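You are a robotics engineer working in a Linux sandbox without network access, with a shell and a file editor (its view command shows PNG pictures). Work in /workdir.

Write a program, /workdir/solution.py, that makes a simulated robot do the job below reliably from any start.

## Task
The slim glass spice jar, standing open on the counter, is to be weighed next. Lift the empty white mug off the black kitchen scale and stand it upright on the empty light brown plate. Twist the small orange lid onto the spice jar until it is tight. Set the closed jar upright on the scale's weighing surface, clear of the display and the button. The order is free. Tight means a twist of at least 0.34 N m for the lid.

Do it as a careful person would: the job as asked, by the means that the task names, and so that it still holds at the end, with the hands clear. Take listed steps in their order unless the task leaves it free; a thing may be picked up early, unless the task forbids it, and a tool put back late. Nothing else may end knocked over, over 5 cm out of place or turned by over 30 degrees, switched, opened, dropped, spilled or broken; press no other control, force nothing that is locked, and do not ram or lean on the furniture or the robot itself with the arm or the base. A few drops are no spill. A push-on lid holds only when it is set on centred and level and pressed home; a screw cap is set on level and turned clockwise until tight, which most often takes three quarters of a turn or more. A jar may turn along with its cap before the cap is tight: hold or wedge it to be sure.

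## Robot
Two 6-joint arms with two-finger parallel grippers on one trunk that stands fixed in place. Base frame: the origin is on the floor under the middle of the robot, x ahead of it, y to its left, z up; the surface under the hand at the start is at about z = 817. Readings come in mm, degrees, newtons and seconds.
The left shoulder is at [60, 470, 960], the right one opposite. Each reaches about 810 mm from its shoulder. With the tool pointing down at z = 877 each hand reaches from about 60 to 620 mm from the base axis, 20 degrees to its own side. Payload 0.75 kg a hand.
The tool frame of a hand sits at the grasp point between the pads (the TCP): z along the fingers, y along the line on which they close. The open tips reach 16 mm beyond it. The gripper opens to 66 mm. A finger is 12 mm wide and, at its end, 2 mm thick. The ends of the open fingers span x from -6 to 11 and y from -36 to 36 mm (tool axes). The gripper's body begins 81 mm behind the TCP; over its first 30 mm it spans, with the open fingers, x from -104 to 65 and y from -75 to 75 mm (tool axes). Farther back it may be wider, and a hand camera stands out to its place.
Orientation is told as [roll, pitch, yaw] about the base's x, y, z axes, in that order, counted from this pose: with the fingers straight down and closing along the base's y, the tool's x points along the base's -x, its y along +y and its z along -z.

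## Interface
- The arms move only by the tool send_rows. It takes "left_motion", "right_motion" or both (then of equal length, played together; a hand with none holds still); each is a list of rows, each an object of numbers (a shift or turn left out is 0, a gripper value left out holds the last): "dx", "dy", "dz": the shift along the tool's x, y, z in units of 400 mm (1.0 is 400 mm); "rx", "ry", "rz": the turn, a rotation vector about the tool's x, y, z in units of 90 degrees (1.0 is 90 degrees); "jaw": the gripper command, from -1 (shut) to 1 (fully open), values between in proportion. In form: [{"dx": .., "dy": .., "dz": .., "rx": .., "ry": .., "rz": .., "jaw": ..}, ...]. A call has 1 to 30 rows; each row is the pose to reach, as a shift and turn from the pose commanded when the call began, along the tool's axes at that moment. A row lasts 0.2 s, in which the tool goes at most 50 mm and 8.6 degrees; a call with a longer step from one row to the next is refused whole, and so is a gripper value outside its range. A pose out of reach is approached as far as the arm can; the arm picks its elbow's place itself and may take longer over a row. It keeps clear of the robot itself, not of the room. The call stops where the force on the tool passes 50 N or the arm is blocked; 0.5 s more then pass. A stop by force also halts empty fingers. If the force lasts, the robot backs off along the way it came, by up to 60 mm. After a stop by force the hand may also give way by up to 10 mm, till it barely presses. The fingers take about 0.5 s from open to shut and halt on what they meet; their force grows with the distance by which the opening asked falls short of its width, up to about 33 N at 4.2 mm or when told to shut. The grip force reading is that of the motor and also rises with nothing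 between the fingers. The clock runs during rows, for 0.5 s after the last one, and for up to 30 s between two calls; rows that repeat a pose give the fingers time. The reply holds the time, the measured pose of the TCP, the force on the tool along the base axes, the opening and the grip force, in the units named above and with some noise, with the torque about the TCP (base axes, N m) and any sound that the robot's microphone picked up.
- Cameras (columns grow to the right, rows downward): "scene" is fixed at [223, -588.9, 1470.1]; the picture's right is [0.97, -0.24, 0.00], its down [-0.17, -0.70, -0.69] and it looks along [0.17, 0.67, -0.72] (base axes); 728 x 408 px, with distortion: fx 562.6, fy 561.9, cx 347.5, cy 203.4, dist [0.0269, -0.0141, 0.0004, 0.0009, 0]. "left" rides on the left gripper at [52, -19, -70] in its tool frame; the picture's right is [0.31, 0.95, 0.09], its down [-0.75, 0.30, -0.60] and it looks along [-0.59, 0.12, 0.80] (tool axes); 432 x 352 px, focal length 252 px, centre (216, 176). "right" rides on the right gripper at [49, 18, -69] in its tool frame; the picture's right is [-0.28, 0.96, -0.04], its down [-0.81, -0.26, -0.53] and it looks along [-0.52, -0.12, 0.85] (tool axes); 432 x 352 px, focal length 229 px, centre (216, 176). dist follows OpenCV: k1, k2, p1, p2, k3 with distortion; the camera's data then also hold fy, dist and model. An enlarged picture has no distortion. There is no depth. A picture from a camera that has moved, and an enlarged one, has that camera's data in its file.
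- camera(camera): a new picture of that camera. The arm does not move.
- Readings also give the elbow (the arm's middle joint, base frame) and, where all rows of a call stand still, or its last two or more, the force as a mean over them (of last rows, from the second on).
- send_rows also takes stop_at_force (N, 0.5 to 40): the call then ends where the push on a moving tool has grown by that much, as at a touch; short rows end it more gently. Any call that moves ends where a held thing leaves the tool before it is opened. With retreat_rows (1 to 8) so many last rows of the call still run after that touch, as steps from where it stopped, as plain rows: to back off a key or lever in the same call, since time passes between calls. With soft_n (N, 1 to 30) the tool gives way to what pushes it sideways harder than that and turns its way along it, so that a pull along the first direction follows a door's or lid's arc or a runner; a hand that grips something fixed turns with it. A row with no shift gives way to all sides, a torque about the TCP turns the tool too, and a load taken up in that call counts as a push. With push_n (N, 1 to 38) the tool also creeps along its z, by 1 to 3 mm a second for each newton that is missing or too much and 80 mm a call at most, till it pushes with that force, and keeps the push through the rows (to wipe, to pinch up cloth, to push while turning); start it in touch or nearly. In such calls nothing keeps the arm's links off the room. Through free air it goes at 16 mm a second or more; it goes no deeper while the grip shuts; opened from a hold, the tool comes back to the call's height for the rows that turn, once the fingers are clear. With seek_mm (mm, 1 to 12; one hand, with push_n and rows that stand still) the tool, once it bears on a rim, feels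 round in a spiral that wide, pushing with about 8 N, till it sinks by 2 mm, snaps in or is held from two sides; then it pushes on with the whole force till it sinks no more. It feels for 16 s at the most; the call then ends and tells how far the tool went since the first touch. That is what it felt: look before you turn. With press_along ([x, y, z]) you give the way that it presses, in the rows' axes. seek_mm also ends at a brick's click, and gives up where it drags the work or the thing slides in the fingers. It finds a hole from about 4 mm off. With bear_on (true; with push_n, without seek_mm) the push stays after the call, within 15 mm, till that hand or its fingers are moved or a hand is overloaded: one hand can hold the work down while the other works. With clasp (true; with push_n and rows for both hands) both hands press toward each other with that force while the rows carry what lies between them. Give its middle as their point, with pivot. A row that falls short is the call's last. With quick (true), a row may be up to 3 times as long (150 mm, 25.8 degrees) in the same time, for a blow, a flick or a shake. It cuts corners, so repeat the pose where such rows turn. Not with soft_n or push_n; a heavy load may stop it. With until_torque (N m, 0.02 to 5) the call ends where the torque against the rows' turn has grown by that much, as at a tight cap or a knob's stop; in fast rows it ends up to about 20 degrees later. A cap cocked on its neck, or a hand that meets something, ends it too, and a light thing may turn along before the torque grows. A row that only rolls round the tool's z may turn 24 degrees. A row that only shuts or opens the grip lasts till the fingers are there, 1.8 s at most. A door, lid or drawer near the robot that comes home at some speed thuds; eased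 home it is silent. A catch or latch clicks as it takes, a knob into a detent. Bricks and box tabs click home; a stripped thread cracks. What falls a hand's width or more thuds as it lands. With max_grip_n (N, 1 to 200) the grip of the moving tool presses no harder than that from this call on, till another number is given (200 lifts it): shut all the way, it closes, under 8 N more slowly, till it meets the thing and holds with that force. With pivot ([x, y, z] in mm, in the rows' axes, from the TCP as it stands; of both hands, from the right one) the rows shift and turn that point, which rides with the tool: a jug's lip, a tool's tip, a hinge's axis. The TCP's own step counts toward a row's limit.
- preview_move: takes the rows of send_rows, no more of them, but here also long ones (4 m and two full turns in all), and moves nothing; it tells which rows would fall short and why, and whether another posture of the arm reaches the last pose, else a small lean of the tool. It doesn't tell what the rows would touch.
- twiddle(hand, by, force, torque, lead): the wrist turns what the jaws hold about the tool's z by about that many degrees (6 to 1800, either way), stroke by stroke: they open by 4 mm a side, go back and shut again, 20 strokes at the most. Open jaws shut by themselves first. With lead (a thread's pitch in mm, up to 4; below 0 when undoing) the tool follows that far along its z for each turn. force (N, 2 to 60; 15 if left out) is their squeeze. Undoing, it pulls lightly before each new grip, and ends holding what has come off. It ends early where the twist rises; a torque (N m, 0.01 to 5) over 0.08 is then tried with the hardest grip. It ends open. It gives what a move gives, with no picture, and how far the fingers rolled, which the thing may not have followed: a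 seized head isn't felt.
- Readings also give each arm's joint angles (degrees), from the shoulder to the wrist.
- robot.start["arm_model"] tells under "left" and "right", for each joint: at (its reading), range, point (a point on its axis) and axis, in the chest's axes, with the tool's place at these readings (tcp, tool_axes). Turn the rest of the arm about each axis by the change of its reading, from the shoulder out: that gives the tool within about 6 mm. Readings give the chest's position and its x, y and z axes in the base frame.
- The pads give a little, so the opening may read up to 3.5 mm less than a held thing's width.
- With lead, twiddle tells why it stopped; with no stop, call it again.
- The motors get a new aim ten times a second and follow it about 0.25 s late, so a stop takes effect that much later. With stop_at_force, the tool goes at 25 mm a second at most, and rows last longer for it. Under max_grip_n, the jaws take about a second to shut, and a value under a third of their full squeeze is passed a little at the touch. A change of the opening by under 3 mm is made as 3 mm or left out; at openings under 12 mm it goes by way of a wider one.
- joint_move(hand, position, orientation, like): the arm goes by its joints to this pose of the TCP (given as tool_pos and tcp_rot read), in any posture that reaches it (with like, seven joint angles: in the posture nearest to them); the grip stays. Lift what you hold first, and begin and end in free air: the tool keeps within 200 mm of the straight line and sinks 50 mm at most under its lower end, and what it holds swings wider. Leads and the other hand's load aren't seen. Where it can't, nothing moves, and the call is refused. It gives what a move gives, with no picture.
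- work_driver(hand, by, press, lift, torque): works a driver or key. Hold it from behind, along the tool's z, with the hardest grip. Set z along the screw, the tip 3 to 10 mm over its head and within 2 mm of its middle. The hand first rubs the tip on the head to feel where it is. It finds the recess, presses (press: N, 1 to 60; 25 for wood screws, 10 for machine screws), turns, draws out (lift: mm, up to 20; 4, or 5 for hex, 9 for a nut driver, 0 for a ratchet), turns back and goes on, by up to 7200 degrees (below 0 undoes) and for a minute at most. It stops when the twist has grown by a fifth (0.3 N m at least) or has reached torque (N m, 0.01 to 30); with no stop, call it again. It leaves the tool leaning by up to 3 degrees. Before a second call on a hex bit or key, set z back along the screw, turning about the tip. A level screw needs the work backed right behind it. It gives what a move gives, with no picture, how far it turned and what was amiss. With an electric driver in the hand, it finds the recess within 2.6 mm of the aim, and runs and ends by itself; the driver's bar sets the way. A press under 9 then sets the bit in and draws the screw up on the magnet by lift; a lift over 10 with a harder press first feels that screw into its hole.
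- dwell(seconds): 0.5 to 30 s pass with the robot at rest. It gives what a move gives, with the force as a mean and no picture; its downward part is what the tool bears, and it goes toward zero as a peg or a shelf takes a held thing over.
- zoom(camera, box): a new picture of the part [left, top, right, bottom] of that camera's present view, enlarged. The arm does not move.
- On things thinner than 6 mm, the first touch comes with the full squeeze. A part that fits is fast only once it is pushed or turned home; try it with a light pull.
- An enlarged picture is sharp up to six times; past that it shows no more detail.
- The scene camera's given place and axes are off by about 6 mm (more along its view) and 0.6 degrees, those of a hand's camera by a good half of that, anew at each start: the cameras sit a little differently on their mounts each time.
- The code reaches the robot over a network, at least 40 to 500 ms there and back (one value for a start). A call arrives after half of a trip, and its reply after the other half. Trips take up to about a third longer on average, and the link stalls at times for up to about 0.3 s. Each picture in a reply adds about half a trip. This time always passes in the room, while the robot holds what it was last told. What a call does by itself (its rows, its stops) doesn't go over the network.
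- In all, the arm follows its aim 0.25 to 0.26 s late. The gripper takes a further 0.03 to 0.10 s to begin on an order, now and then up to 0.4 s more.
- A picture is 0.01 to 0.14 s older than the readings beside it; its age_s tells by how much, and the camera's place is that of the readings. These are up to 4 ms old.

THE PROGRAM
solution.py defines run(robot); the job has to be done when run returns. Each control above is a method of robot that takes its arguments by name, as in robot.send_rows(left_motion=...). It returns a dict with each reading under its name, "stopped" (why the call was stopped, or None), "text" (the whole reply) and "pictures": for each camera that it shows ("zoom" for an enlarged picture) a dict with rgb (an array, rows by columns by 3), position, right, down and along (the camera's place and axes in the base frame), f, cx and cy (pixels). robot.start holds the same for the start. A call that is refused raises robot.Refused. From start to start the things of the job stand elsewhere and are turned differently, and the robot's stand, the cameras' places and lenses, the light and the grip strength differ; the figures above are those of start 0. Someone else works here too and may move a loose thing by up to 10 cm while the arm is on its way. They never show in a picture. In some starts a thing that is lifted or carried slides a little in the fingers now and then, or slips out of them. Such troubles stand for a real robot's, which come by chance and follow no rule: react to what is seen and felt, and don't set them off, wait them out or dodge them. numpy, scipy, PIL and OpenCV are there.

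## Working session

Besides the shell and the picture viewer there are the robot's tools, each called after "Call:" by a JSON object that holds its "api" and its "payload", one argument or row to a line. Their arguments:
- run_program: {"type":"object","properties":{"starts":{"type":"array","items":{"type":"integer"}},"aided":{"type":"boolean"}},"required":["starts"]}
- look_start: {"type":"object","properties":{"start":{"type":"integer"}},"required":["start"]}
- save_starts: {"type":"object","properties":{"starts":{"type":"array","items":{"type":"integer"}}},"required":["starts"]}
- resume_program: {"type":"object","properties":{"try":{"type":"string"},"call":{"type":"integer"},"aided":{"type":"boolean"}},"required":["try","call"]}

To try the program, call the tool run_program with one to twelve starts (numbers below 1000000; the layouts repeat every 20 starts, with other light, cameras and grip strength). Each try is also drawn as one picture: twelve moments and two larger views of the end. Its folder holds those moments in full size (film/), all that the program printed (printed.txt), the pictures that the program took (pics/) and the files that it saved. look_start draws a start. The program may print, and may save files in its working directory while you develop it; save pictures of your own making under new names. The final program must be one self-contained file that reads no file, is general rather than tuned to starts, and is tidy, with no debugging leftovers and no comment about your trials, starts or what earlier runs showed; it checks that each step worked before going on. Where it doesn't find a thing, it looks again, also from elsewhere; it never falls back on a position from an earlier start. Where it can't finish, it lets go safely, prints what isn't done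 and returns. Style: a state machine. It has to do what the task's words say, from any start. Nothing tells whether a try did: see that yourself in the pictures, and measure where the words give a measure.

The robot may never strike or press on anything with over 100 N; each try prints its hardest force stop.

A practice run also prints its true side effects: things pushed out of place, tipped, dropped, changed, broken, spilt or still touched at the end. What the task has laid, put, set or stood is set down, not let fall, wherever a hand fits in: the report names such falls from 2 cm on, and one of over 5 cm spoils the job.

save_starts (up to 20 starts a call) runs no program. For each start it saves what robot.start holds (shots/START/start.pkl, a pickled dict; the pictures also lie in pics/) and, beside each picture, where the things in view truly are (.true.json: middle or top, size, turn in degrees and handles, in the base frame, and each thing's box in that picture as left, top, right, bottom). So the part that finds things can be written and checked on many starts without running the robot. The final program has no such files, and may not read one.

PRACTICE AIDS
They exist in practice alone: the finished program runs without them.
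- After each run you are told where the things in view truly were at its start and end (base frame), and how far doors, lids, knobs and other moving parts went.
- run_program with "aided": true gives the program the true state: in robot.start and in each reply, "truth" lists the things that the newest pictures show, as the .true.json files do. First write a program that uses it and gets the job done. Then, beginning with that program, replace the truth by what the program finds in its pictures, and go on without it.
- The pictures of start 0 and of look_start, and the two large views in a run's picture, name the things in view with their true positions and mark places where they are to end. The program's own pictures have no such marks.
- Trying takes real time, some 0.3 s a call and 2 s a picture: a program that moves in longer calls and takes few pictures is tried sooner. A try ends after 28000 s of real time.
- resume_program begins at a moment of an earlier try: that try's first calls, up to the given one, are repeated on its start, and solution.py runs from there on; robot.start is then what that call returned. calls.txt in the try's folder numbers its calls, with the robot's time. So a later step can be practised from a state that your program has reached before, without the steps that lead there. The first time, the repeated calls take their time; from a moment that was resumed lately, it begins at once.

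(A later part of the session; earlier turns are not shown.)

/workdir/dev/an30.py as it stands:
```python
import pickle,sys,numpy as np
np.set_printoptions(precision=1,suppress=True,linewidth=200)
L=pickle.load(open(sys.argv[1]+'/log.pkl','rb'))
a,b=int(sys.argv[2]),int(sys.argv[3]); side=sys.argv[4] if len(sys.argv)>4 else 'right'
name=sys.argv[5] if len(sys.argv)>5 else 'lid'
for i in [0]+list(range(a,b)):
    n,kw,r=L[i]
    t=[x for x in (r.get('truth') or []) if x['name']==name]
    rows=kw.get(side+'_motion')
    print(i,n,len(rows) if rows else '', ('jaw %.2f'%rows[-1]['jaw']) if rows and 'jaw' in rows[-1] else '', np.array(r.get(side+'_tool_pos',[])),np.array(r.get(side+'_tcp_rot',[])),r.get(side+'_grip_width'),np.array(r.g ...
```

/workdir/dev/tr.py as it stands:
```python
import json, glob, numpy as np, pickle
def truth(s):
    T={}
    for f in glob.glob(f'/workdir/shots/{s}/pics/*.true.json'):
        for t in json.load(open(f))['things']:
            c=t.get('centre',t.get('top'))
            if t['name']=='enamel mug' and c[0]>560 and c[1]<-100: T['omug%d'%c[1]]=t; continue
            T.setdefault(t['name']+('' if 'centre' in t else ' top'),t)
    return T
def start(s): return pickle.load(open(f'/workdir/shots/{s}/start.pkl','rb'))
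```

Call:
{"api": "run_program", "payload": {
  "starts": [71,73,74,75,76,77,79,80,81,83,85,98],
  "aided": true
}}

```text
start 71: the program ran to its end; ended at 242 s after 194 calls; force stops 0; side effects: none; picture: runs/024_start71/film.png
truly, at the start (base frame, mm): enamel mug middle [475.0, -1.0, 886.0], turned 88.0 degrees; plate top [524.0, 223.0, 837.0], turned 93.0 degrees; spice jar middle [365.0, -150.0, 878.0], turned 104.0 degrees; kitchen scale pan top [474.0, -16.0, 846.0], turned -92.0 degrees; kitchen scale middle [456.0, -16.0, 837.0], turned -92.0 degrees; kitchen scale tare button middle [369.0, -68.0, 847.0], slid to -0.0 (shut 0.0, open 2.0); plate middle [524.0, 223.0, 840.0], turned 93.0 degrees; lid middle [552.0, -210.0, 837.0], turned 62.0 degrees; enamel mug middle [664.0, -246.0, 868.0], turned 148.0 degrees; dish brush middle [381.0, -622.0, 848.0], turned 100.0 degrees; enamel mug middle [663.0, -371.0, 868.0], turned -142.0 degrees; teaspoon middle [672.0, -42.0, 835.0], turned 59.0 degrees
truly, at the end (base frame, mm): enamel mug middle [530.0, 231.0, 877.0], turned 85.0 degrees; spice jar middle [477.0, -20.0, 896.0], turned 101.0 degrees; kitchen scale pan top [474.0, -16.0, 846.0], turned -92.0 degrees; dish brush middle [381.0, -622.0, 848.0], turned 100.0 degrees; plate middle [524.0, 223.0, 840.0], turned 93.0 degrees; kitchen scale tare button middle [369.0, -68.0, 847.0], slid to -0.0 (shut 0.0, open 2.0); lid middle [477.0, -20.0, 941.0], turned 165.0 degrees; kitchen scale middle [456.0, -16.0, 837.0], turned -92.0 degrees
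truly, parts that move: kitchen scale tare button slides from 0 (shut) to 2 (open) mm: -0 at the start, -0 to -0 on the way, -0 at the end; toaster browning dial turns from 0 (shut) to 250 (open) degrees: 100 at the start, 100 to 100 on the way, 100 at the end; toaster cancel button slides from 0 (shut) to 2 (open) mm: -0 at the start, -0 to -0 on the way, -0 at the end; utensil drawer slides from 0 (shut) to 380 (open) mm: 0 at the start, 0 to 0 on the way, 0 at the end; toaster lever slides from 0 (shut) to 76 (open) mm: -0 at the start, -0 to -0 on the way, -0 at the end; timer dial turns from 0 (shut) to 355 (open) degrees: 0 at the start, 0 to 0 on the way, 0 at the end; right hob knob turns from 0 (shut) to 175 (open) degrees: 0 at the start, 0 to 0 on the way, 0 at the end; kettle switch turns from 0 (shut) to 14 (open) degrees: 0 at the start, 0 to 0 on the way, 0 at the end
The job is done.

start 73: the program ran to its end; ended at 332 s after 207 calls; force stops 0; side effects: none; picture: runs/024_start73/film.png
truly, at the start (base frame, mm): enamel mug middle [466.0, 47.0, 888.0], turned 75.0 degrees; plate top [500.0, 259.0, 839.0], turned 79.0 degrees; spice jar middle [364.0, -116.0, 880.0], turned -159.0 degrees; lid middle [452.0, -133.0, 839.0], turned 92.0 degrees; kitchen scale tare button middle [347.0, 7.0, 849.0], slid to -0.0 (shut 0.0, open 2.0); kitchen scale middle [445.0, 37.0, 839.0], turned -105.0 degrees; plate middle [500.0, 259.0, 842.0], turned 79.0 degrees; enamel mug middle [629.0, -224.0, 870.0], turned 149.0 degrees; teaspoon middle [613.0, -76.0, 837.0], turned 108.0 degrees; enamel mug middle [631.0, -349.0, 870.0], turned -141.0 degrees
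truly, at the end (base frame, mm): enamel mug middle [502.0, 274.0, 879.0], turned 79.0 degrees; plate top [500.0, 259.0, 839.0], turned 79.0 degrees; spice jar middle [464.0, 32.0, 898.0], turned -169.0 degrees; kitchen scale pan top [462.0, 32.0, 848.0], turned -105.0 degrees; plate middle [500.0, 259.0, 842.0], turned 79.0 degrees; dish brush middle [353.0, -654.0, 850.0], turned 102.0 degrees; lid middle [464.0, 32.0, 942.0], turned -134.0 degrees; kitchen scale tare button middle [347.0, 7.0, 849.0], slid to -0.0 (shut 0.0, open 2.0); kitchen scale middle [445.0, 37.0, 839.0], turned -105.0 degrees; enamel mug middle [631.0, -349.0, 870.0], turned -141.0 degrees; enamel mug middle [629.0, -224.0, 870.0], turned 149.0 degrees
truly, parts that move: kitchen scale tare button slides from 0 (shut) to 2 (open) mm: -0 at the start, -0 to -0 on the way, -0 at the end; toaster browning dial turns from 0 (shut) to 250 (open) degrees: 100 at the start, 100 to 100 on the way, 100 at the end; toaster cancel button slides from 0 (shut) to 2 (open) mm: -0 at the start, -0 to -0 on the way, -0 at the end; utensil drawer slides from 0 (shut) to 380 (open) mm: 0 at the start, 0 to 0 on the way, 0 at the end; toaster lever slides from 0 (shut) to 76 (open) mm: -0 at the start, -0 to -0 on the way, -0 at the end; kettle switch turns from 0 (shut) to 14 (open) degrees: 0 at the start, 0 to 0 on the way, 0 at the end; timer dial turns from 0 (shut) to 355 (open) degrees: 0 at the start, 0 to 0 on the way, 0 at the end; right hob knob turns from 0 (shut) to 175 (open) degrees: 0 at the start, 0 to 0 on the way, 0 at the end
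The job is done.

start 74: the program ran to its end; ended at 292 s after 202 calls; force stops 0; side effects: none; picture: runs/024_start74/film.png
truly, at the start (base frame, mm): enamel mug middle [408.0, -35.0, 887.0], turned 85.0 degrees; plate top [366.0, 180.0, 838.0], turned 79.0 degrees; spice jar middle [278.0, -186.0, 879.0], turned -40.0 degrees; lid middle [444.0, -256.0, 838.0], turned 55.0 degrees; kitchen scale tare button middle [298.0, -95.0, 849.0], slid to -0.0 (shut 0.0, open 2.0); slice of bread middle [629.0, 654.0, 845.0]; side plate middle [626.0, 651.0, 839.0], turned -93.0 degrees; measuring jug middle [592.0, 435.0, 902.0], turned -124.0 degrees; kitchen scale middle [389.0, -49.0, 838.0], turned -95.0 degrees; light switch rocker middle [283.0, 770.0, 1302.0], turned to 7.0 degrees (shut -7.0, open 7.0); enamel mug middle [577.0, -288.0, 869.0], turned 147.0 degrees; enamel mug middle [576.0, -413.0, 869.0], turned -143.0 degrees; teaspoon middle [548.0, -79.0, 837.0], turned 79.0 degrees; left hob knob middle [735.0, 596.0, 845.0], turned to 0.0 degrees (shut 0.0, open 175.0); toaster browning dial middle [669.0, -162.0, 867.0], turned to 100.0 degrees (shut 0.0, open 250.0); toaster cancel button middle [675.0, -102.0, 867.0], slid to -0.0 (shut 0.0, open 2.0)
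truly, at the end (base frame, mm): enamel mug middle [366.0, 192.0, 878.0], turned 85.0 degrees; plate top [366.0, 180.0, 838.0], turned 79.0 degrees; spice jar middle [278.0, -185.0, 879.0], turned -40.0 degrees; kitchen scale pan top [407.0, -50.0, 847.0], turned -95.0 degrees; lid middle [405.0, -218.0, 849.0], turned -26.0 degrees; plate middle [366.0, 180.0, 841.0], turned 79.0 degrees; kitchen scale tare button middle [298.0, -95.0, 849.0], slid to -0.0 (shut 0.0, open 2.0); dish brush middle [296.0, -680.0, 849.0], turned 104.0 degrees; enamel mug middle [577.0, -288.0, 869.0], turned 147.0 degrees; enamel mug middle [576.0, -413.0, 869.0], turned -143.0 degrees; kitchen scale middle [389.0, -49.0, 838.0], turned -95.0 degrees; measuring jug middle [592.0, 435.0, 902.0], turned -124.0 degrees
truly, parts that move: kitchen scale tare button slides from 0 (shut) to 2 (open) mm: -0 at the start, -0 to -0 on the way, -0 at the end; light switch rocker turns from -7 (shut) to 7 (open) degrees: 7 at the start, 7 to 7 on the way, 7 at the end; left hob knob turns from 0 (shut) to 175 (open) degrees: 0 at the start, 0 to 0 on the way, 0 at the end; toaster browning dial turns from 0 (shut) to 250 (open) degrees: 100 at the start, 100 to 100 on the way, 100 at the end; toaster cancel button slides from 0 (shut) to 2 (open) mm: -0 at the start, -0 to -0 on the way, -0 at the end; toaster lever slides from 0 (shut) to 76 (open) mm: -0 at the start, -0 to -0 on the way, -0 at the end; kettle switch turns from 0 (shut) to 14 (open) degrees: 0 at the start, 0 to 0 on the way, 0 at the end; utensil drawer slides from 0 (shut) to 380 (open) mm: 0 at the start, 0 to 0 on the way, 0 at the end
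take_lid: the fingers missed the lid
inspect: the lid is nowhere to be seen
inspect: the lid is nowhere to be seen
inspect: the lid is nowhere to be seen
Not done: twist the lid on tight; set the jar on the scale

start 75: the program ran to its end; ended at 241 s after 205 calls; force stops 0; side effects: none; picture: runs/024_start75/film.png
truly, at the start (base frame, mm): enamel mug middle [478.0, -5.0, 887.0], turned 90.0 degrees; plate top [527.0, 235.0, 838.0], turned 13.0 degrees; spice jar middle [349.0, -147.0, 879.0], turned 119.0 degrees; kitchen scale pan top [478.0, -20.0, 847.0], turned -90.0 degrees; lid middle [445.0, -191.0, 838.0], turned 83.0 degrees; kitchen scale tare button middle [374.0, -74.0, 848.0], slid to -0.0 (shut 0.0, open 2.0); kitchen scale middle [460.0, -20.0, 838.0], turned -90.0 degrees; plate middle [527.0, 235.0, 841.0], turned 13.0 degrees; enamel mug middle [639.0, -252.0, 869.0], turned 146.0 degrees; enamel mug middle [634.0, -377.0, 869.0], turned -144.0 degrees; teaspoon middle [651.0, -70.0, 836.0], turned 76.0 degrees; toaster browning dial middle [734.0, -128.0, 867.0], turned to 100.0 degrees (shut 0.0, open 250.0); utensil drawer middle [548.0, -176.0, 645.0], slid to 0.0 (shut 0.0, open 380.0)
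truly, at the end (base frame, mm): enamel mug middle [535.0, 250.0, 878.0], turned 90.0 degrees; plate top [531.0, 233.0, 838.0], turned 14.0 degrees; spice jar middle [480.0, -21.0, 897.0], turned 120.0 degrees; kitchen scale pan top [478.0, -20.0, 847.0], turned -90.0 degrees; kitchen scale tare button middle [374.0, -74.0, 848.0], slid to -0.0 (shut 0.0, open 2.0); plate middle [531.0, 233.0, 841.0], turned 14.0 degrees; dish brush middle [349.0, -691.0, 849.0], turned 85.0 degrees; lid middle [480.0, -21.0, 942.0], turned 160.0 degrees; enamel mug middle [634.0, -377.0, 869.0], turned -144.0 degrees; kitchen scale middle [460.0, -20.0, 838.0], turned -90.0 degrees; enamel mug middle [639.0, -252.0, 869.0], turned 146.0 degrees
truly, parts that move: kitchen scale tare button slides from 0 (shut) to 2 (open) mm: -0 at the start, -0 to -0 on the way, -0 at the end; toaster browning dial turns from 0 (shut) to 250 (open) degrees: 100 at the start, 100 to 100 on the way, 100 at the end; utensil drawer slides from 0 (shut) to 380 (open) mm: 0 at the start, 0 to 0 on the way, 0 at the end; toaster cancel button slides from 0 (shut) to 2 (open) mm: -0 at the start, -0 to -0 on the way, -0 at the end; toaster lever slides from 0 (shut) to 76 (open) mm: -0 at the start, -0 to -0 on the way, -0 at the end; kettle switch turns from 0 (shut) to 14 (open) degrees: 0 at the start, 0 to 0 on the way, 0 at the end; timer dial turns from 0 (shut) to 355 (open) degrees: 0 at the start, 0 to 0 on the way, 0 at the end
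The job is done.

start 76: the program ran to its end; ended at 316 s after 210 calls; force stops 0; side effects: none; picture: runs/024_start76/film.png
truly, at the start (base frame, mm): enamel mug middle [448.0, -2.0, 878.0], turned 85.0 degrees; plate top [422.0, 193.0, 829.0], turned -76.0 degrees; spice jar middle [347.0, -152.0, 870.0], turned 86.0 degrees; kitchen scale pan top [447.0, -17.0, 838.0], turned -95.0 degrees; kitchen scale tare button middle [338.0, -63.0, 839.0], slid to -0.0 (shut 0.0, open 2.0); kitchen scale middle [429.0, -16.0, 829.0], turned -95.0 degrees; plate middle [422.0, 193.0, 832.0], turned -76.0 degrees; lid middle [499.0, -267.0, 829.0], turned 64.0 degrees; enamel mug middle [607.0, -289.0, 860.0], turned 146.0 degrees; teaspoon middle [622.0, -124.0, 827.0], turned 93.0 degrees
truly, at the end (base frame, mm): enamel mug middle [427.0, 204.0, 869.0], turned 78.0 degrees; plate top [422.0, 193.0, 829.0], turned -76.0 degrees; spice jar middle [448.0, -18.0, 888.0], turned 90.0 degrees; kitchen scale pan top [447.0, -17.0, 838.0], turned -95.0 degrees; plate middle [422.0, 193.0, 832.0], turned -76.0 degrees; kitchen scale tare button middle [338.0, -63.0, 839.0], slid to -0.0 (shut 0.0, open 2.0); lid middle [448.0, -18.0, 933.0], turned 151.0 degrees; enamel mug middle [603.0, -414.0, 860.0], turned -144.0 degrees; enamel mug middle [607.0, -289.0, 860.0], turned 146.0 degrees; kitchen scale middle [429.0, -16.0, 829.0], turned -95.0 degrees; dish brush middle [310.0, -737.0, 840.0], turned 89.0 degrees
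truly, parts that move: kitchen scale tare button slides from 0 (shut) to 2 (open) mm: -0 at the start, -0 to -0 on the way, -0 at the end; toaster browning dial turns from 0 (shut) to 250 (open) degrees: 100 at the start, 100 to 100 on the way, 100 at the end; toaster cancel button slides from 0 (shut) to 2 (open) mm: -0 at the start, -0 to -0 on the way, -0 at the end; toaster lever slides from 0 (shut) to 76 (open) mm: -0 at the start, -0 to -0 on the way, -0 at the end; kettle switch turns from 0 (shut) to 14 (open) degrees: 0 at the start, 0 to 0 on the way, 0 at the end; utensil drawer slides from 0 (shut) to 380 (open) mm: 0 at the start, 0 to 0 on the way, 0 at the end; timer dial turns from 0 (shut) to 355 (open) degrees: 0 at the start, 0 to 0 on the way, 0 at the end
The job is done.

start 77: the program ran to its end; ended at 278 s after 227 calls; force stops 0; side effects: none; picture: runs/024_start77/film.png
truly, at the start (base frame, mm): enamel mug middle [422.0, 37.0, 881.0], turned 87.0 degrees; plate top [476.0, 295.0, 832.0], turned 97.0 degrees; spice jar middle [393.0, -100.0, 873.0], turned 177.0 degrees; kitchen scale middle [404.0, 23.0, 832.0], turned -93.0 degrees; kitchen scale tare button middle [315.0, -28.0, 842.0], slid to -0.0 (shut 0.0, open 2.0); lid middle [501.0, -141.0, 832.0], turned 148.0 degrees; enamel mug middle [620.0, -196.0, 863.0], turned 156.0 degrees; plate middle [476.0, 295.0, 835.0], turned 97.0 degrees; teaspoon middle [587.0, -61.0, 830.0], turned 96.0 degrees; enamel mug middle [637.0, -320.0, 863.0], turned -134.0 degrees; toaster browning dial middle [693.0, -58.0, 861.0], turned to 100.0 degrees (shut 0.0, open 250.0); toaster cancel button middle [691.0, 2.0, 861.0], slid to -0.0 (shut 0.0, open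 2.0)
truly, at the end (base frame, mm): enamel mug middle [480.0, 310.0, 872.0], turned 90.0 degrees; spice jar middle [422.0, 21.0, 891.0], turned 178.0 degrees; kitchen scale pan top [422.0, 22.0, 841.0], turned -93.0 degrees; plate middle [476.0, 295.0, 835.0], turned 97.0 degrees; lid middle [422.0, 21.0, 935.0], turned -42.0 degrees; measuring jug middle [493.0, 558.0, 895.0], turned -119.0 degrees; kitchen scale tare button middle [315.0, -28.0, 842.0], slid to -0.0 (shut 0.0, open 2.0); dish brush middle [389.0, -664.0, 843.0], turned 93.0 degrees; kitchen scale middle [404.0, 23.0, 832.0], turned -93.0 degrees; enamel mug middle [637.0, -320.0, 863.0], turned -134.0 degrees; enamel mug middle [620.0, -196.0, 863.0], turned 156.0 degrees
truly, parts that move: kitchen scale tare button slides from 0 (shut) to 2 (open) mm: -0 at the start, -0 to -0 on the way, -0 at the end; toaster browning dial turns from 0 (shut) to 250 (open) degrees: 100 at the start, 100 to 100 on the way, 100 at the end; toaster cancel button slides from 0 (shut) to 2 (open) mm: -0 at the start, -0 to -0 on the way, -0 at the end; kettle switch turns from 0 (shut) to 14 (open) degrees: 0 at the start, 0 to 0 on the way, 0 at the end; toaster lever slides from 0 (shut) to 76 (open) mm: -0 at the start, -0 to -0 on the way, -0 at the end; timer dial turns from 0 (shut) to 355 (open) degrees: 0 at the start, 0 to 0 on the way, 0 at the end; utensil drawer slides from 0 (shut) to 380 (open) mm: 0 at the start, 0 to 0 on the way, 0 at the end; right hob knob turns from 0 (shut) to 175 (open) degrees: 0 at the start, 0 to 0 on the way, 0 at the end
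The job is done.

start 79: the program ran to its end; ended at 278 s after 214 calls; force stops 0; side effects: none; picture: runs/024_start79/film.png
truly, at the start (base frame, mm): enamel mug middle [484.0, 37.0, 880.0], turned 81.0 degrees; plate top [568.0, 295.0, 830.0], turned -177.0 degrees; spice jar middle [402.0, -110.0, 872.0], turned 75.0 degrees; kitchen scale tare button middle [370.0, -16.0, 841.0], slid to -0.0 (shut 0.0, open 2.0); kitchen scale middle [464.0, 25.0, 831.0], turned -99.0 degrees; lid middle [485.0, -116.0, 831.0], turned 62.0 degrees; plate middle [568.0, 295.0, 833.0], turned -177.0 degrees; enamel mug middle [658.0, -212.0, 862.0], turned 147.0 degrees; teaspoon middle [651.0, -49.0, 829.0], turned 34.0 degrees; enamel mug middle [657.0, -337.0, 862.0], turned -143.0 degrees
truly, at the end (base frame, mm): enamel mug middle [567.0, 305.0, 870.0], turned 84.0 degrees; plate top [569.0, 295.0, 830.0], turned -177.0 degrees; spice jar middle [472.0, 26.0, 890.0], turned 78.0 degrees; kitchen scale pan top [481.0, 22.0, 840.0], turned -99.0 degrees; dish brush middle [356.0, -605.0, 841.0], turned 90.0 degrees; plate middle [569.0, 295.0, 833.0], turned -177.0 degrees; lid middle [472.0, 26.0, 934.0], turned 171.0 degrees; kitchen scale tare button middle [370.0, -16.0, 841.0], slid to -0.0 (shut 0.0, open 2.0); kitchen scale middle [464.0, 25.0, 831.0], turned -99.0 degrees; enamel mug middle [657.0, -337.0, 862.0], turned -143.0 degrees
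truly, parts that move: kitchen scale tare button slides from 0 (shut) to 2 (open) mm: -0 at the start, -0 to -0 on the way, -0 at the end; toaster browning dial turns from 0 (shut) to 250 (open) degrees: 100 at the start, 100 to 100 on the way, 100 at the end; toaster cancel button slides from 0 (shut) to 2 (open) mm: -0 at the start, -0 to -0 on the way, -0 at the end; utensil drawer slides from 0 (shut) to 380 (open) mm: 0 at the start, 0 to 0 on the way, 0 at the end; kettle switch turns from 0 (shut) to 14 (open) degrees: 0 at the start, 0 to 0 on the way, 0 at the end; toaster lever slides from 0 (shut) to 76 (open) mm: -0 at the start, -0 to -0 on the way, -0 at the end; timer dial turns from 0 (shut) to 355 (open) degrees: 0 at the start, 0 to 0 on the way, 0 at the end
The job is done.

start 80: the program ran to its end; ended at 226 s after 193 calls; force stops 0; side effects: none; picture: runs/024_start80/film.png
truly, at the start (base frame, mm): enamel mug middle [462.0, 23.0, 875.0], turned 89.0 degrees; plate top [423.0, 279.0, 825.0], turned -76.0 degrees; spice jar middle [377.0, -167.0, 867.0], turned -56.0 degrees; kitchen scale pan top [461.0, 8.0, 835.0], turned -91.0 degrees; lid middle [497.0, -238.0, 826.0], turned 61.0 degrees; kitchen scale tare button middle [357.0, -46.0, 836.0], slid to -0.0 (shut 0.0, open 2.0); kitchen scale middle [444.0, 8.0, 826.0], turned -91.0 degrees; plate middle [423.0, 279.0, 828.0], turned -76.0 degrees; enamel mug middle [636.0, -253.0, 857.0], turned 150.0 degrees; teaspoon middle [653.0, -84.0, 824.0], turned 124.0 degrees; enamel mug middle [641.0, -378.0, 857.0], turned -140.0 degrees; toaster browning dial middle [723.0, -123.0, 855.0], turned to 100.0 degrees (shut 0.0, open 250.0); toaster cancel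 button middle [727.0, -63.0, 855.0], slid to -0.0 (shut 0.0, open 2.0); utensil drawer middle [541.0, -184.0, 633.0], slid to 0.0 (shut 0.0, open 380.0); wooden spoon middle [537.0, -163.0, 606.0], turned 180.0 degrees
truly, at the end (base frame, mm): enamel mug middle [432.0, 295.0, 865.0], turned 87.0 degrees; plate top [426.0, 277.0, 825.0], turned -76.0 degrees; spice jar middle [464.0, 4.0, 885.0], turned -53.0 degrees; kitchen scale pan top [461.0, 8.0, 835.0], turned -91.0 degrees; plate middle [426.0, 277.0, 828.0], turned -76.0 degrees; kitchen scale tare button middle [357.0, -46.0, 836.0], slid to -0.0 (shut 0.0, open 2.0); lid middle [464.0, 4.0, 929.0], turned 159.0 degrees; measuring jug middle [610.0, 482.0, 889.0], turned -34.0 degrees; dish brush middle [363.0, -711.0, 836.0], turned 77.0 degrees; kitchen scale middle [444.0, 8.0, 826.0], turned -91.0 degrees; flask cup middle [445.0, 481.0, 664.0], turned -102.0 degrees; enamel mug middle [641.0, -378.0, 857.0], turned -140.0 degrees; enamel mug middle [636.0, -253.0, 857.0], turned 150.0 degrees
truly, parts that move: kitchen scale tare button slides from 0 (shut) to 2 (open) mm: -0 at the start, -0 to -0 on the way, -0 at the end; toaster browning dial turns from 0 (shut) to 250 (open) degrees: 100 at the start, 100 to 100 on the way, 100 at the end; toaster cancel button slides from 0 (shut) to 2 (open) mm: -0 at the start, -0 to -0 on the way, -0 at the end; utensil drawer slides from 0 (shut) to 380 (open) mm: 0 at the start, 0 to 0 on the way, 0 at the end; toaster lever slides from 0 (shut) to 76 (open) mm: -0 at the start, -0 to -0 on the way, -0 at the end; lunch box lid turns from 0 (shut) to 105 (open) degrees: -0 at the start, -0 to -0 on the way, -0 at the end; right hob knob turns from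 0 (shut) to 175 (open) degrees: 0 at the start, 0 to 0 on the way, 0 at the end
The job is done.

start 81: the program ran to its end; ended at 271 s after 201 calls; force stops 0; side effects: none; picture: runs/024_start81/film.png
truly, at the start (base frame, mm): enamel mug middle [431.0, 58.0, 871.0], turned 107.0 degrees; plate top [429.0, 298.0, 822.0], turned 84.0 degrees; spice jar middle [386.0, -122.0, 863.0], turned -92.0 degrees; lid middle [463.0, -171.0, 822.0], turned 137.0 degrees; kitchen scale tare button middle [353.0, -40.0, 832.0], slid to -0.0 (shut 0.0, open 2.0); kitchen scale middle [418.0, 38.0, 822.0], turned -73.0 degrees; plate middle [429.0, 298.0, 825.0], turned 84.0 degrees; enamel mug middle [649.0, -212.0, 853.0], turned 154.0 degrees; teaspoon middle [621.0, -69.0, 820.0], turned 123.0 degrees; enamel mug middle [662.0, -337.0, 853.0], turned -136.0 degrees
truly, at the end (base frame, mm): enamel mug middle [425.0, 310.0, 862.0], turned 108.0 degrees; spice jar middle [438.0, 41.0, 881.0], turned -92.0 degrees; kitchen scale pan top [435.0, 44.0, 831.0], turned -73.0 degrees; plate middle [431.0, 297.0, 825.0], turned 84.0 degrees; lid middle [438.0, 41.0, 925.0], turned -157.0 degrees; kitchen scale tare button middle [353.0, -40.0, 832.0], slid to -0.0 (shut 0.0, open 2.0); kitchen scale middle [418.0, 38.0, 822.0], turned -73.0 degrees; measuring jug middle [579.0, 541.0, 885.0], turned -27.0 degrees
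truly, parts that move: kitchen scale tare button slides from 0 (shut) to 2 (open) mm: -0 at the start, -0 to -0 on the way, -0 at the end; toaster browning dial turns from 0 (shut) to 250 (open) degrees: 100 at the start, 100 to 100 on the way, 100 at the end; utensil drawer slides from 0 (shut) to 380 (open) mm: 0 at the start, 0 to 0 on the way, 0 at the end; toaster lever slides from 0 (shut) to 76 (open) mm: -0 at the start, -0 to -0 on the way, -0 at the end; kettle switch turns from 0 (shut) to 14 (open) degrees: 0 at the start, 0 to 0 on the way, 0 at the end; toaster cancel button slides from 0 (shut) to 2 (open) mm: -0 at the start, -0 to -0 on the way, -0 at the end; timer dial turns from 0 (shut) to 355 (open) degrees: 0 at the start, 0 to 0 on the way, 0 at the end; right hob knob turns from 0 (shut) to 175 (open) degrees: 0 at the start, 0 to 0 on the way, 0 at the end
The job is done.

start 83: the program ran to its end; ended at 241 s after 210 calls; force stops 0; side effects: none; picture: runs/024_start83/film.png
truly, at the start (base frame, mm): enamel mug middle [442.0, -50.0, 885.0], turned 75.0 degrees; plate top [533.0, 205.0, 836.0], turned -117.0 degrees; spice jar middle [330.0, -174.0, 877.0], turned -164.0 degrees; lid middle [434.0, -245.0, 836.0], turned 125.0 degrees; kitchen scale tare button middle [323.0, -91.0, 846.0], slid to -0.0 (shut 0.0, open 2.0); enamel mug middle [601.0, -295.0, 867.0], turned 146.0 degrees; kitchen scale middle [421.0, -60.0, 836.0], turned -105.0 degrees; enamel mug middle [597.0, -420.0, 867.0], turned -144.0 degrees; teaspoon middle [587.0, -174.0, 834.0], turned 45.0 degrees; toaster browning dial middle [696.0, -171.0, 865.0], turned to 100.0 degrees (shut 0.0, open 250.0); toaster cancel button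 middle [704.0, -112.0, 865.0], slid to -0.0 (shut 0.0, open 2.0); plate middle [533.0, 205.0, 839.0], turned -117.0 degrees; utensil drawer middle [510.0, -219.0, 643.0], slid to 0.0 (shut 0.0, open 380.0); kettle switch middle [794.0, -292.0, 865.0], turned to 0.0 degrees (shut 0.0, open 14.0); toaster lever middle [807.0, -149.0, 953.0], slid to -0.0 (shut 0.0, open 76.0)
truly, at the end (base frame, mm): enamel mug middle [538.0, 218.0, 876.0], turned 74.0 degrees; plate top [534.0, 205.0, 836.0], turned -117.0 degrees; spice jar middle [438.0, -65.0, 895.0], turned -166.0 degrees; kitchen scale pan top [438.0, -65.0, 845.0], turned -105.0 degrees; kitchen scale tare button middle [323.0, -91.0, 846.0], slid to -0.0 (shut 0.0, open 2.0); lid middle [438.0, -65.0, 940.0], turned -151.0 degrees; dish brush middle [306.0, -671.0, 847.0], turned 75.0 degrees; plate middle [534.0, 205.0, 839.0], turned -117.0 degrees; kitchen scale middle [421.0, -60.0, 836.0], turned -105.0 degrees; enamel mug middle [601.0, -295.0, 867.0], turned 146.0 degrees; enamel mug middle [597.0, -420.0, 867.0], turned -144.0 degrees; teaspoon middle [587.0, -174.0, 834.0], turned 45.0 degrees
truly, parts that move: kitchen scale tare button slides from 0 (shut) to 2 (open) mm: -0 at the start, -0 to -0 on the way, -0 at the end; toaster browning dial turns from 0 (shut) to 250 (open) degrees: 100 at the start, 100 to 100 on the way, 100 at the end; toaster cancel button slides from 0 (shut) to 2 (open) mm: -0 at the start, -0 to -0 on the way, -0 at the end; utensil drawer slides from 0 (shut) to 380 (open) mm: 0 at the start, 0 to 0 on the way, 0 at the end; kettle switch turns from 0 (shut) to 14 (open) degrees: 0 at the start, 0 to 0 on the way, 0 at the end; toaster lever slides from 0 (shut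) to 76 (open) mm: -0 at the start, -0 to -0 on the way, -0 at the end; kettle lid turns from 0 (shut) to 82 (open) degrees: -0 at the start, -0 to -0 on the way, -0 at the end; timer dial turns from 0 (shut) to 355 (open) degrees: 0 at the start, 0 to 0 on the way, 0 at the end
The job is done.

start 85: the program ran to its end; ended at 248 s after 195 calls; force stops 0; side effects: none; picture: runs/024_start85/film.png
truly, at the start (base frame, mm): enamel mug middle [442.0, 47.0, 869.0], turned 85.0 degrees; plate top [488.0, 231.0, 819.0], turned -95.0 degrees; spice jar middle [370.0, -100.0, 861.0], turned -108.0 degrees; kitchen scale tare button middle [333.0, -14.0, 830.0], slid to -0.0 (shut 0.0, open 2.0); lid middle [476.0, -189.0, 820.0], turned 33.0 degrees; kitchen scale middle [423.0, 34.0, 820.0], turned -95.0 degrees; enamel mug middle [609.0, -223.0, 851.0], turned 148.0 degrees; plate middle [488.0, 231.0, 822.0], turned -95.0 degrees; enamel mug middle [609.0, -349.0, 851.0], turned -142.0 degrees; teaspoon middle [595.0, -99.0, 818.0], turned 46.0 degrees; toaster browning dial middle [701.0, -97.0, 849.0], turned to 100.0 degrees (shut 0.0, open 250.0); toaster cancel button middle [708.0, -37.0, 849.0], slid to -0.0 (shut 0.0, open 2.0)
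truly, at the end (base frame, mm): enamel mug middle [492.0, 245.0, 859.0], turned 83.0 degrees; spice jar middle [445.0, 27.0, 879.0], turned -109.0 degrees; plate middle [488.0, 231.0, 822.0], turned -95.0 degrees; dish brush middle [336.0, -646.0, 830.0], turned 94.0 degrees; lid middle [445.0, 27.0, 923.0], turned 146.0 degrees; kitchen scale middle [423.0, 34.0, 820.0], turned -95.0 degrees; enamel mug middle [609.0, -349.0, 851.0], turned -142.0 degrees; measuring jug middle [593.0, 535.0, 883.0], turned -64.0 degrees; enamel mug middle [609.0, -223.0, 851.0], turned 148.0 degrees
truly, parts that move: kitchen scale tare button slides from 0 (shut) to 2 (open) mm: -0 at the start, -0 to -0 on the way, -0 at the end; toaster browning dial turns from 0 (shut) to 250 (open) degrees: 100 at the start, 100 to 100 on the way, 100 at the end; toaster cancel button slides from 0 (shut) to 2 (open) mm: -0 at the start, -0 to -0 on the way, -0 at the end; toaster lever slides from 0 (shut) to 76 (open) mm: -0 at the start, -0 to -0 on the way, -0 at the end; kettle switch turns from 0 (shut) to 14 (open) degrees: 0 at the start, 0 to 0 on the way, 0 at the end; utensil drawer slides from 0 (shut) to 380 (open) mm: 0 at the start, 0 to 0 on the way, 0 at the end; kettle lid turns from 0 (shut) to 82 (open) degrees: -0 at the start, -0 to -0 on the way, -0 at the end; timer dial turns from 0 (shut) to 355 (open) degrees: 0 at the start, 0 to 0 on the way, 0 at the end
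The job is done.

start 98: the program ran to its end; ended at 301 s after 242 calls; force stops 0; side effects: none; picture: runs/024_start98/film.png
truly, at the start (base frame, mm): enamel mug middle [471.0, 19.0, 873.0], turned 89.0 degrees; plate top [538.0, 250.0, 824.0], turned -9.0 degrees; spice jar middle [428.0, -151.0, 865.0], turned 160.0 degrees; kitchen scale pan top [471.0, 4.0, 833.0], turned -91.0 degrees; lid middle [486.0, -203.0, 824.0], turned 137.0 degrees; kitchen scale tare button middle [366.0, -50.0, 834.0], slid to -0.0 (shut 0.0, open 2.0); kitchen scale middle [453.0, 4.0, 824.0], turned -91.0 degrees; tea towel middle [43.0, 783.0, 944.0], its own corners [[189.0, 791.0, 826.0], [-95.0, 802.0, 831.0], [-92.0, 777.0, 833.0], [183.0, 764.0, 837.0]], 7% lying open; teaspoon middle [645.0, -103.0, 822.0], turned 135.0 degrees; enamel mug middle [664.0, -242.0, 855.0], turned 147.0 degrees; enamel mug middle [661.0, -367.0, 855.0], turned -143.0 degrees; slice of bread middle [732.0, 699.0, 831.0]; side plate middle [729.0, 696.0, 825.0], turned -93.0 degrees; measuring jug middle [721.0, 484.0, 888.0], turned -104.0 degrees; toaster browning dial middle [758.0, -117.0, 853.0], turned to 100.0 degrees (shut 0.0, open 250.0)
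truly, at the end (base frame, mm): enamel mug middle [550.0, 263.0, 864.0], turned 86.0 degrees; plate top [538.0, 250.0, 824.0], turned -9.0 degrees; spice jar middle [470.0, 0.0, 883.0], turned 161.0 degrees; kitchen scale pan top [471.0, 4.0, 833.0], turned -91.0 degrees; dish brush middle [388.0, -631.0, 835.0], turned 91.0 degrees; plate middle [538.0, 250.0, 827.0], turned -9.0 degrees; kitchen scale tare button middle [366.0, -50.0, 834.0], slid to -0.0 (shut 0.0, open 2.0); lid middle [470.0, 0.0, 928.0], turned -109.0 degrees; kitchen scale middle [453.0, 4.0, 824.0], turned -91.0 degrees
truly, parts that move: kitchen scale tare button slides from 0 (shut) to 2 (open) mm: -0 at the start, -0 to -0 on the way, -0 at the end; toaster browning dial turns from 0 (shut) to 250 (open) degrees: 100 at the start, 100 to 100 on the way, 100 at the end; toaster cancel button slides from 0 (shut) to 2 (open) mm: -0 at the start, -0 to -0 on the way, -0 at the end; utensil drawer slides from 0 (shut) to 380 (open) mm: 0 at the start, 0 to 0 on the way, 0 at the end; toaster lever slides from 0 (shut) to 76 (open) mm: -0 at the start, -0 to -0 on the way, -0 at the end; kettle switch turns from 0 (shut) to 14 (open) degrees: 0 at the start, 0 to 0 on the way, 0 at the end; timer dial turns from 0 (shut) to 355 (open) degrees: 0 at the start, 0 to 0 on the way, 0 at the end
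The job is done.
```

```bash
cd /workdir && grep -A14 '== hold_jar' runs/024_start74/show.txt | cut -c1-160 | head -24; n=$(grep -m1 '== hold_jar' runs/024_start74/show.txt | cut -d' ' -f1); python3 dev/an30.py runs/024_start74 $n $((n+16)); grep -E "^($((n+3))|$((n+4))|$((n+5))|$((n+6))|$((n+7))|$((n+8))) " runs/024_start74/trim.txt | cut -c1-40; ls runs/024_start74 | grep '^v0[78]'
```

```text
94 == hold_jar t126 m[ 6.1  2.5 -3.3] j[ 6.7  0.2 -2.8] l[ 9.2 -0.2 -2.8]
96   look right NO-lid
97   look scene scale67 lid79 jar49
103   look right lid68 jar53
111   grip right 0.0 23.0
119 == recover t160 m[ 5.3  2.8 -1.1] j[ 7.8  0.1 -0.6] l[ 47.4 -37.2   6.4]
124   look scene mug55 plate68 scale82 jar53
125   look scene scale68 jar65 NO-lid
126   look scene mug55 plate68 scale82 jar53 NO-lid
130   look right mug55 plate63 scale76 NO-lid
132   look right plate50 scale76 NO-lid
134   look right NO-lid
137   look left scale61 NO-lid
139   look left plate67 NO-lid
141   look left mug51 plate74 scale73 NO-lid
0 start   [ 341.2 -242.4 1080.2] [-0.6  0.5  0.1] 66.0 [ 1.  -0.3  0.1] [([444.0, -256.0, 838.0], 0)]
94 camera   [] [] None [] [([444.0, -256.0, 838.0], 0)]
95 send_rows 20  [ 449.6 -276.   960. ] [  6.5   1.3 160.3] 66.0 [-17.   -9.4  -3.7] [([444.0, -256.0, 838.0], 0)]
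96 camera   [] [] None [] [([444.0, -256.0, 838.0], 0)]
97 zoom   [] [] None [] [([444.0, -256.0, 838.0], 0)]
98 send_rows 6  [ 450.2 -276.3  864.5] [  5.6   1.3 162. ] 65.7 [ 6.8  4.9 11.6] [([445.0, -255.0, 841.0], 7)]
99 send_rows 2  [ 450.2 -276.2  864.4] [  5.6   1.3 162. ] 65.7 [ 4.8  1.3 11.1] [([445.0, -255.0, 841.0], 7)]
100 send_rows 2  [ 450.1 -275.9  864.4] [  5.6   1.3 162.1] 65.7 [ 9.5  2.6 14.8] [([445.0, -255.0, 840.0], 6)]
101 send_rows 2  [ 449.7 -275.8  864.2] [  5.5   1.5 162. ] 65.7 [14.4  3.4 19.1] [([445.0, -255.0, 840.0], 5)]
102 send_rows 2  [ 449.4 -275.7  864.2] [  5.5   1.5 162. ] 65.7 [15.5  4.4 20.5] [([445.0, -255.0, 840.0], 5)]
103 camera   [] [] None [] [([445.0, -255.0, 840.0], 5)]
104 send_rows 6 jaw 0.70 [ 445.8 -249.   846.5] [  5.1   1.7 162.2] 55.2 [-0.9 -3.5  9.9] [([413.0, -222.0, 849.0], 90)]
105 send_rows 2  [ 442.6 -252.5  846.3] [  4.9   1.4 162.2] 55.8 [15.7 11.2 -1.5] [([405.0, -218.0, 849.0], 90)]
106 send_rows 2  [ 443.4 -252.   846.5] [  5.4   1.2 162.3] 54.6 [-17.4 -14.6   9. ] [([405.0, -218.0, 849.0], 90)]
107 send_rows 2  [ 444.7 -246.   848.2] [  4.9   1.7 162.9] 55.8 [ 1.5  0.8 -5. ] [([405.0, -218.0, 849.0], 90)]
108 send_rows 2  [ 443.  -251.5  847. ] [  5.1   1.5 162.4] 55.8 [16.4 11.1 -2.8] [([405.0, -218.0, 849.0], 90)]
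109 send_rows 2  [ 444.  -251.2  846.5] [  5.2   1.4 162.5] 54.9 [-20.1 -12.8   7.1] [([405.0, -218.0, 849.0], 90)]
98 r 3.0 3.0 -0.2 3.4 0.0 0.0 0.0 0.0 0.
99 r 3.0 3.0 -0.1 3.3 0.0 0.0 0.0 0.0 0.
100 r 3.0 2.9 0.2 3.3 0.0 0.0 0.0 0.0 0.
101 r 3.0 2.5 0.2 3.1 0.0 0.0 0.0 0.0 0.
102 r 3.0 2.2 0.3 3.1 0.0 0.0 0.0 0.0 0.
v081l.jpg
v084s.jpg
v086l.jpg
v088l.jpg
```

```bash
cd /workdir && head -16 runs/024_start74/show.txt | cut -c1-140; cd runs/024_start74; python3 ../../dev/mont.py 3 1 1 $(ls v0[01]*r.jpg | head -3) v096r.jpg v103r.jpg v097s.jpg; ls /workdir/tmp/v.png; cat /workdir/dev/mont.py
```

```text
3   look scene mug64 plate91 scale72 lid73 jar53
4   look scene mug68 scale66 lid81 jar55
5   look scene mug72 plate69 scale57
6   look scene plate63
9   look right
11   look right plate54
13   look right
16   look left mug62 scale57 lid68
18   look left
20   look left scale60
20 == survey t43 m[ 3.7 -1.2 -4.3] j[ 5.6 -2.  -4.3] l[ 7.  -2.3 -4.3]
22   look left mug68 lid75
24   look left mug66 lid78
27   look left mug65 scale65 lid77
29   look left mug65 lid77
32   grip left 4.2 33.1
/workdir/tmp/v.png
import sys, cv2, numpy as np
def mont(ims, cols, out, scale=1.0):
    h=max(i.shape[0] for i in ims); w=max(i.shape[1] for i in ims)
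    P=[]
    for i in ims:
        a=np.zeros((h,w,3),np.uint8); a[:i.shape[0],:i.shape[1]]=i; P.append(a)
    while len(P)%cols: P.append(np.zeros((h,w,3),np.uint8))
    M=np.vstack([np.hstack(P[k:k+cols]) for k in range(0,len(P),cols)])
    if scale!=1: M=cv2.resize(M,None,fx=scale,fy=scale,interpolation=cv2.INTER_AREA if scale<1 else cv2.INTER_CUBIC)
    cv2.imwrite(out,M)
if __name__=='__main__':
    cols=int(sys.argv[1]); scale=float(sys.argv[2]); g=float(sys.argv[3])
    ims=[]
    for f in sys.argv[4:]:
        im=cv2.imread(f); im=((im/255.)**g*255).astype(np.uint8)
        cv2.putText(im,f.split('/')[-1][:-4],(3,14),0,0.5,(0,255,255),1); ims.append(im)
    mont(ims,cols,'/workdir/tmp/v.png',scale)
```

View /workdir/tmp/v.png

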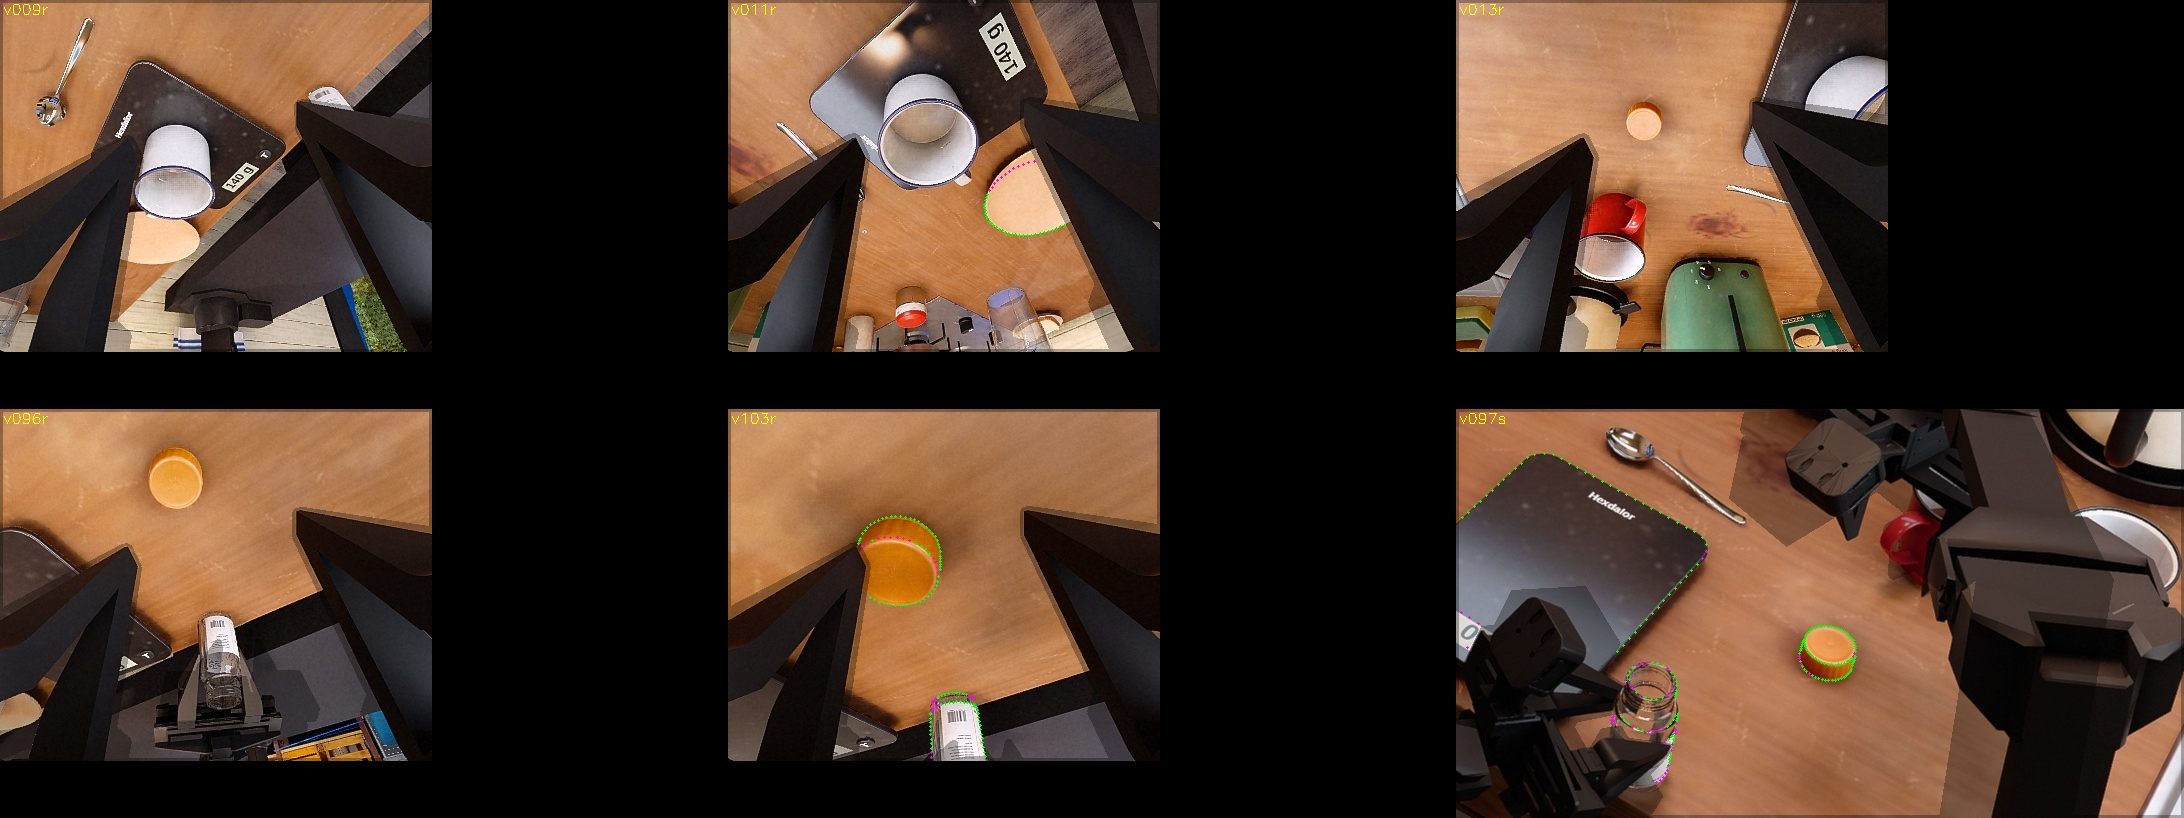

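```bash
cd /workdir && cat dev/replay.py; cat dev/dv.py | head -40
```

```text
# exact replay of a run with its own solution.py; saves every view with the state of knowledge and the truth
import sys,pickle,os,numpy as np,cv2,io,contextlib
from multiprocessing import Pool
cv2.setNumThreads(1)
def one(d):
    import dv
    src=open(f'/workdir/runs/{d}/solution.py').read(); G={'trace':lambda *a:None}; exec(src[:src.index('def _truth')],G)
    L=pickle.load(open(f'/workdir/runs/{d}/log.pkl','rb')); T={}; dv.note(T,L[0][2]); out=[]
    class R:
        start=L[0][2]; i=0
        class Refused(Exception): pass
        def __getattr__(s,name):
            def f(**kw):
                R.i+=1; assert L[R.i][0]==name,(R.i,name); dv.note(T,L[R.i][2]); return L[R.i][2]
            return f
    W=G['World']; pic=W.picture; J=G['Job'](R())
    def picture(w,camera,box=None):
        v=pic(w,camera,box); p=L[R.i][2]['pictures']['zoom' if box else camera]
        out.append(dict(tag=d[1:4]+d[9:]+'_%d'%R.i+camera[0],cam=camera,p=p,eye=v.eye,axes=v.axes,free=v.free.astype(np.float16),carrier=v.carrier,true=dv.feet(T),tilt={n:T[k]['tilt'] for n,k in(('mug','enamel mug'),('jar','spice jar'),('lid','lid')) if k in T},
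            est={n:(w.foot(n),w.spots[n].yaw) for n in w.spots},away=set(w.away),state=w.jar_state,counter=w.counter,holds={a.side:(h.name,*h.pose(),a.pose()) for a,h in J.holds.items()})); return v
    W.picture=picture
    try:
        with contextlib.redirect_stdout(io.StringIO()): J.run()
    except Exception as e: print(d,repr(e))
    pickle.dump(out,open(f'/workdir/tmp/views/{d}.pkl','wb'))
if __name__=='__main__':
    os.makedirs('/workdir/tmp/views',exist_ok=True); Pool(2).map(one,[os.path.basename(d) for d in sys.argv[1:]],1)
import sys, pickle, glob
sys.path.insert(0,'/workdir/dev')
exec(open('/workdir/dev/p1_motion.py').read()+open('/workdir/dev/p2_vision.py').read()+open('/workdir/dev/p3_world.py').read())
from mont import mont
from tr import truth, start
np.set_printoptions(precision=1, suppress=True, linewidth=200)
STARTS=(20,21,22,23,24,25,26,28,29,32,34,35)
def log(s,run='013'): return pickle.load(open(f'/workdir/runs/{run}_start{s}/log.pkl','rb'))
def feet(T):
    o={}
    for n,k in (('plate','plate'),('scale','kitchen scale'),('mug','enamel mug'),('jar','spice jar'),('lid','lid')):
        if k in T:
            t=T[k]; o[n]=(np.r_[t['centre'][:2],t['foot_top_z'][0]]-(16*level(t['yaw']) if n=='mug' else 0), t['yaw']+90*(n=='scale'))
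    return o
def alltruth(s):
    T=truth(s%20); T.update(truth(s%20+20)); return T
def note(T,r):
    for t in r.get('truth') or []:
        if 'centre' in t and not(t['name']=='enamel mug' and t['centre'][0]>565 and t['centre'][1]<-125): T[t['name']]=t
def draw(v,S,k=1):
    im=cv2.resize((v.rgb[:,:,::-1]*255*(.6+.4*(v.free[...,None]>2000))).astype(np.uint8),None,fx=k,fy=k,interpolation=cv2.INTER_CUBIC)
    for s in S:
        for p,h,w in zip(s.pixels,s.hits,s.weights):
            if w>0: cv2.circle(im,tuple(((p+.5)*k-.5).round().astype(int).tolist()),1,(0,255,0) if h>.5 else (255,0,255),-1)
    return im

class Replay:
    def __init__(s,L): s.L=L; s.reading=L[0][2]; s.next=None
    def call(s,name,**kw): return s.next
    def shots(s):
        s.next=s.L[0][2]; yield 0,'scene',None
        for i,(n,kw,r) in enumerate(s.L):
            if 'left_tool_pos' in r: s.reading=r
            if n in('camera','zoom'): s.next=r; yield i,kw['camera'],kw.get('box')
def calviews():
    for s,i,cam,p,pose,free,F in pickle.load(open('/workdir/tmp/cal.pkl','rb')):
        v=View(p); v.eye,v.axes=pose; v.free=free.astype(np.float32); v.tag=f'{s}_{i}{cam[0]}'; v.s,v.i,v.cam=s,i,cam; yield v,F
def crop(v,point,half,px=200,S=()):
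    c=v.project(point); h=half*v.zoom_at(point); k=px/2/h
    A=np.array([[k,0,px/2-k*c[0]],[0,k,px/2-k*c[1]]]); im=cv2.warpAffine((v.rgb[:,:,::-1]*255).astype(np.uint8),A,(px,px),flags=cv2.INTER_CUBIC)
```

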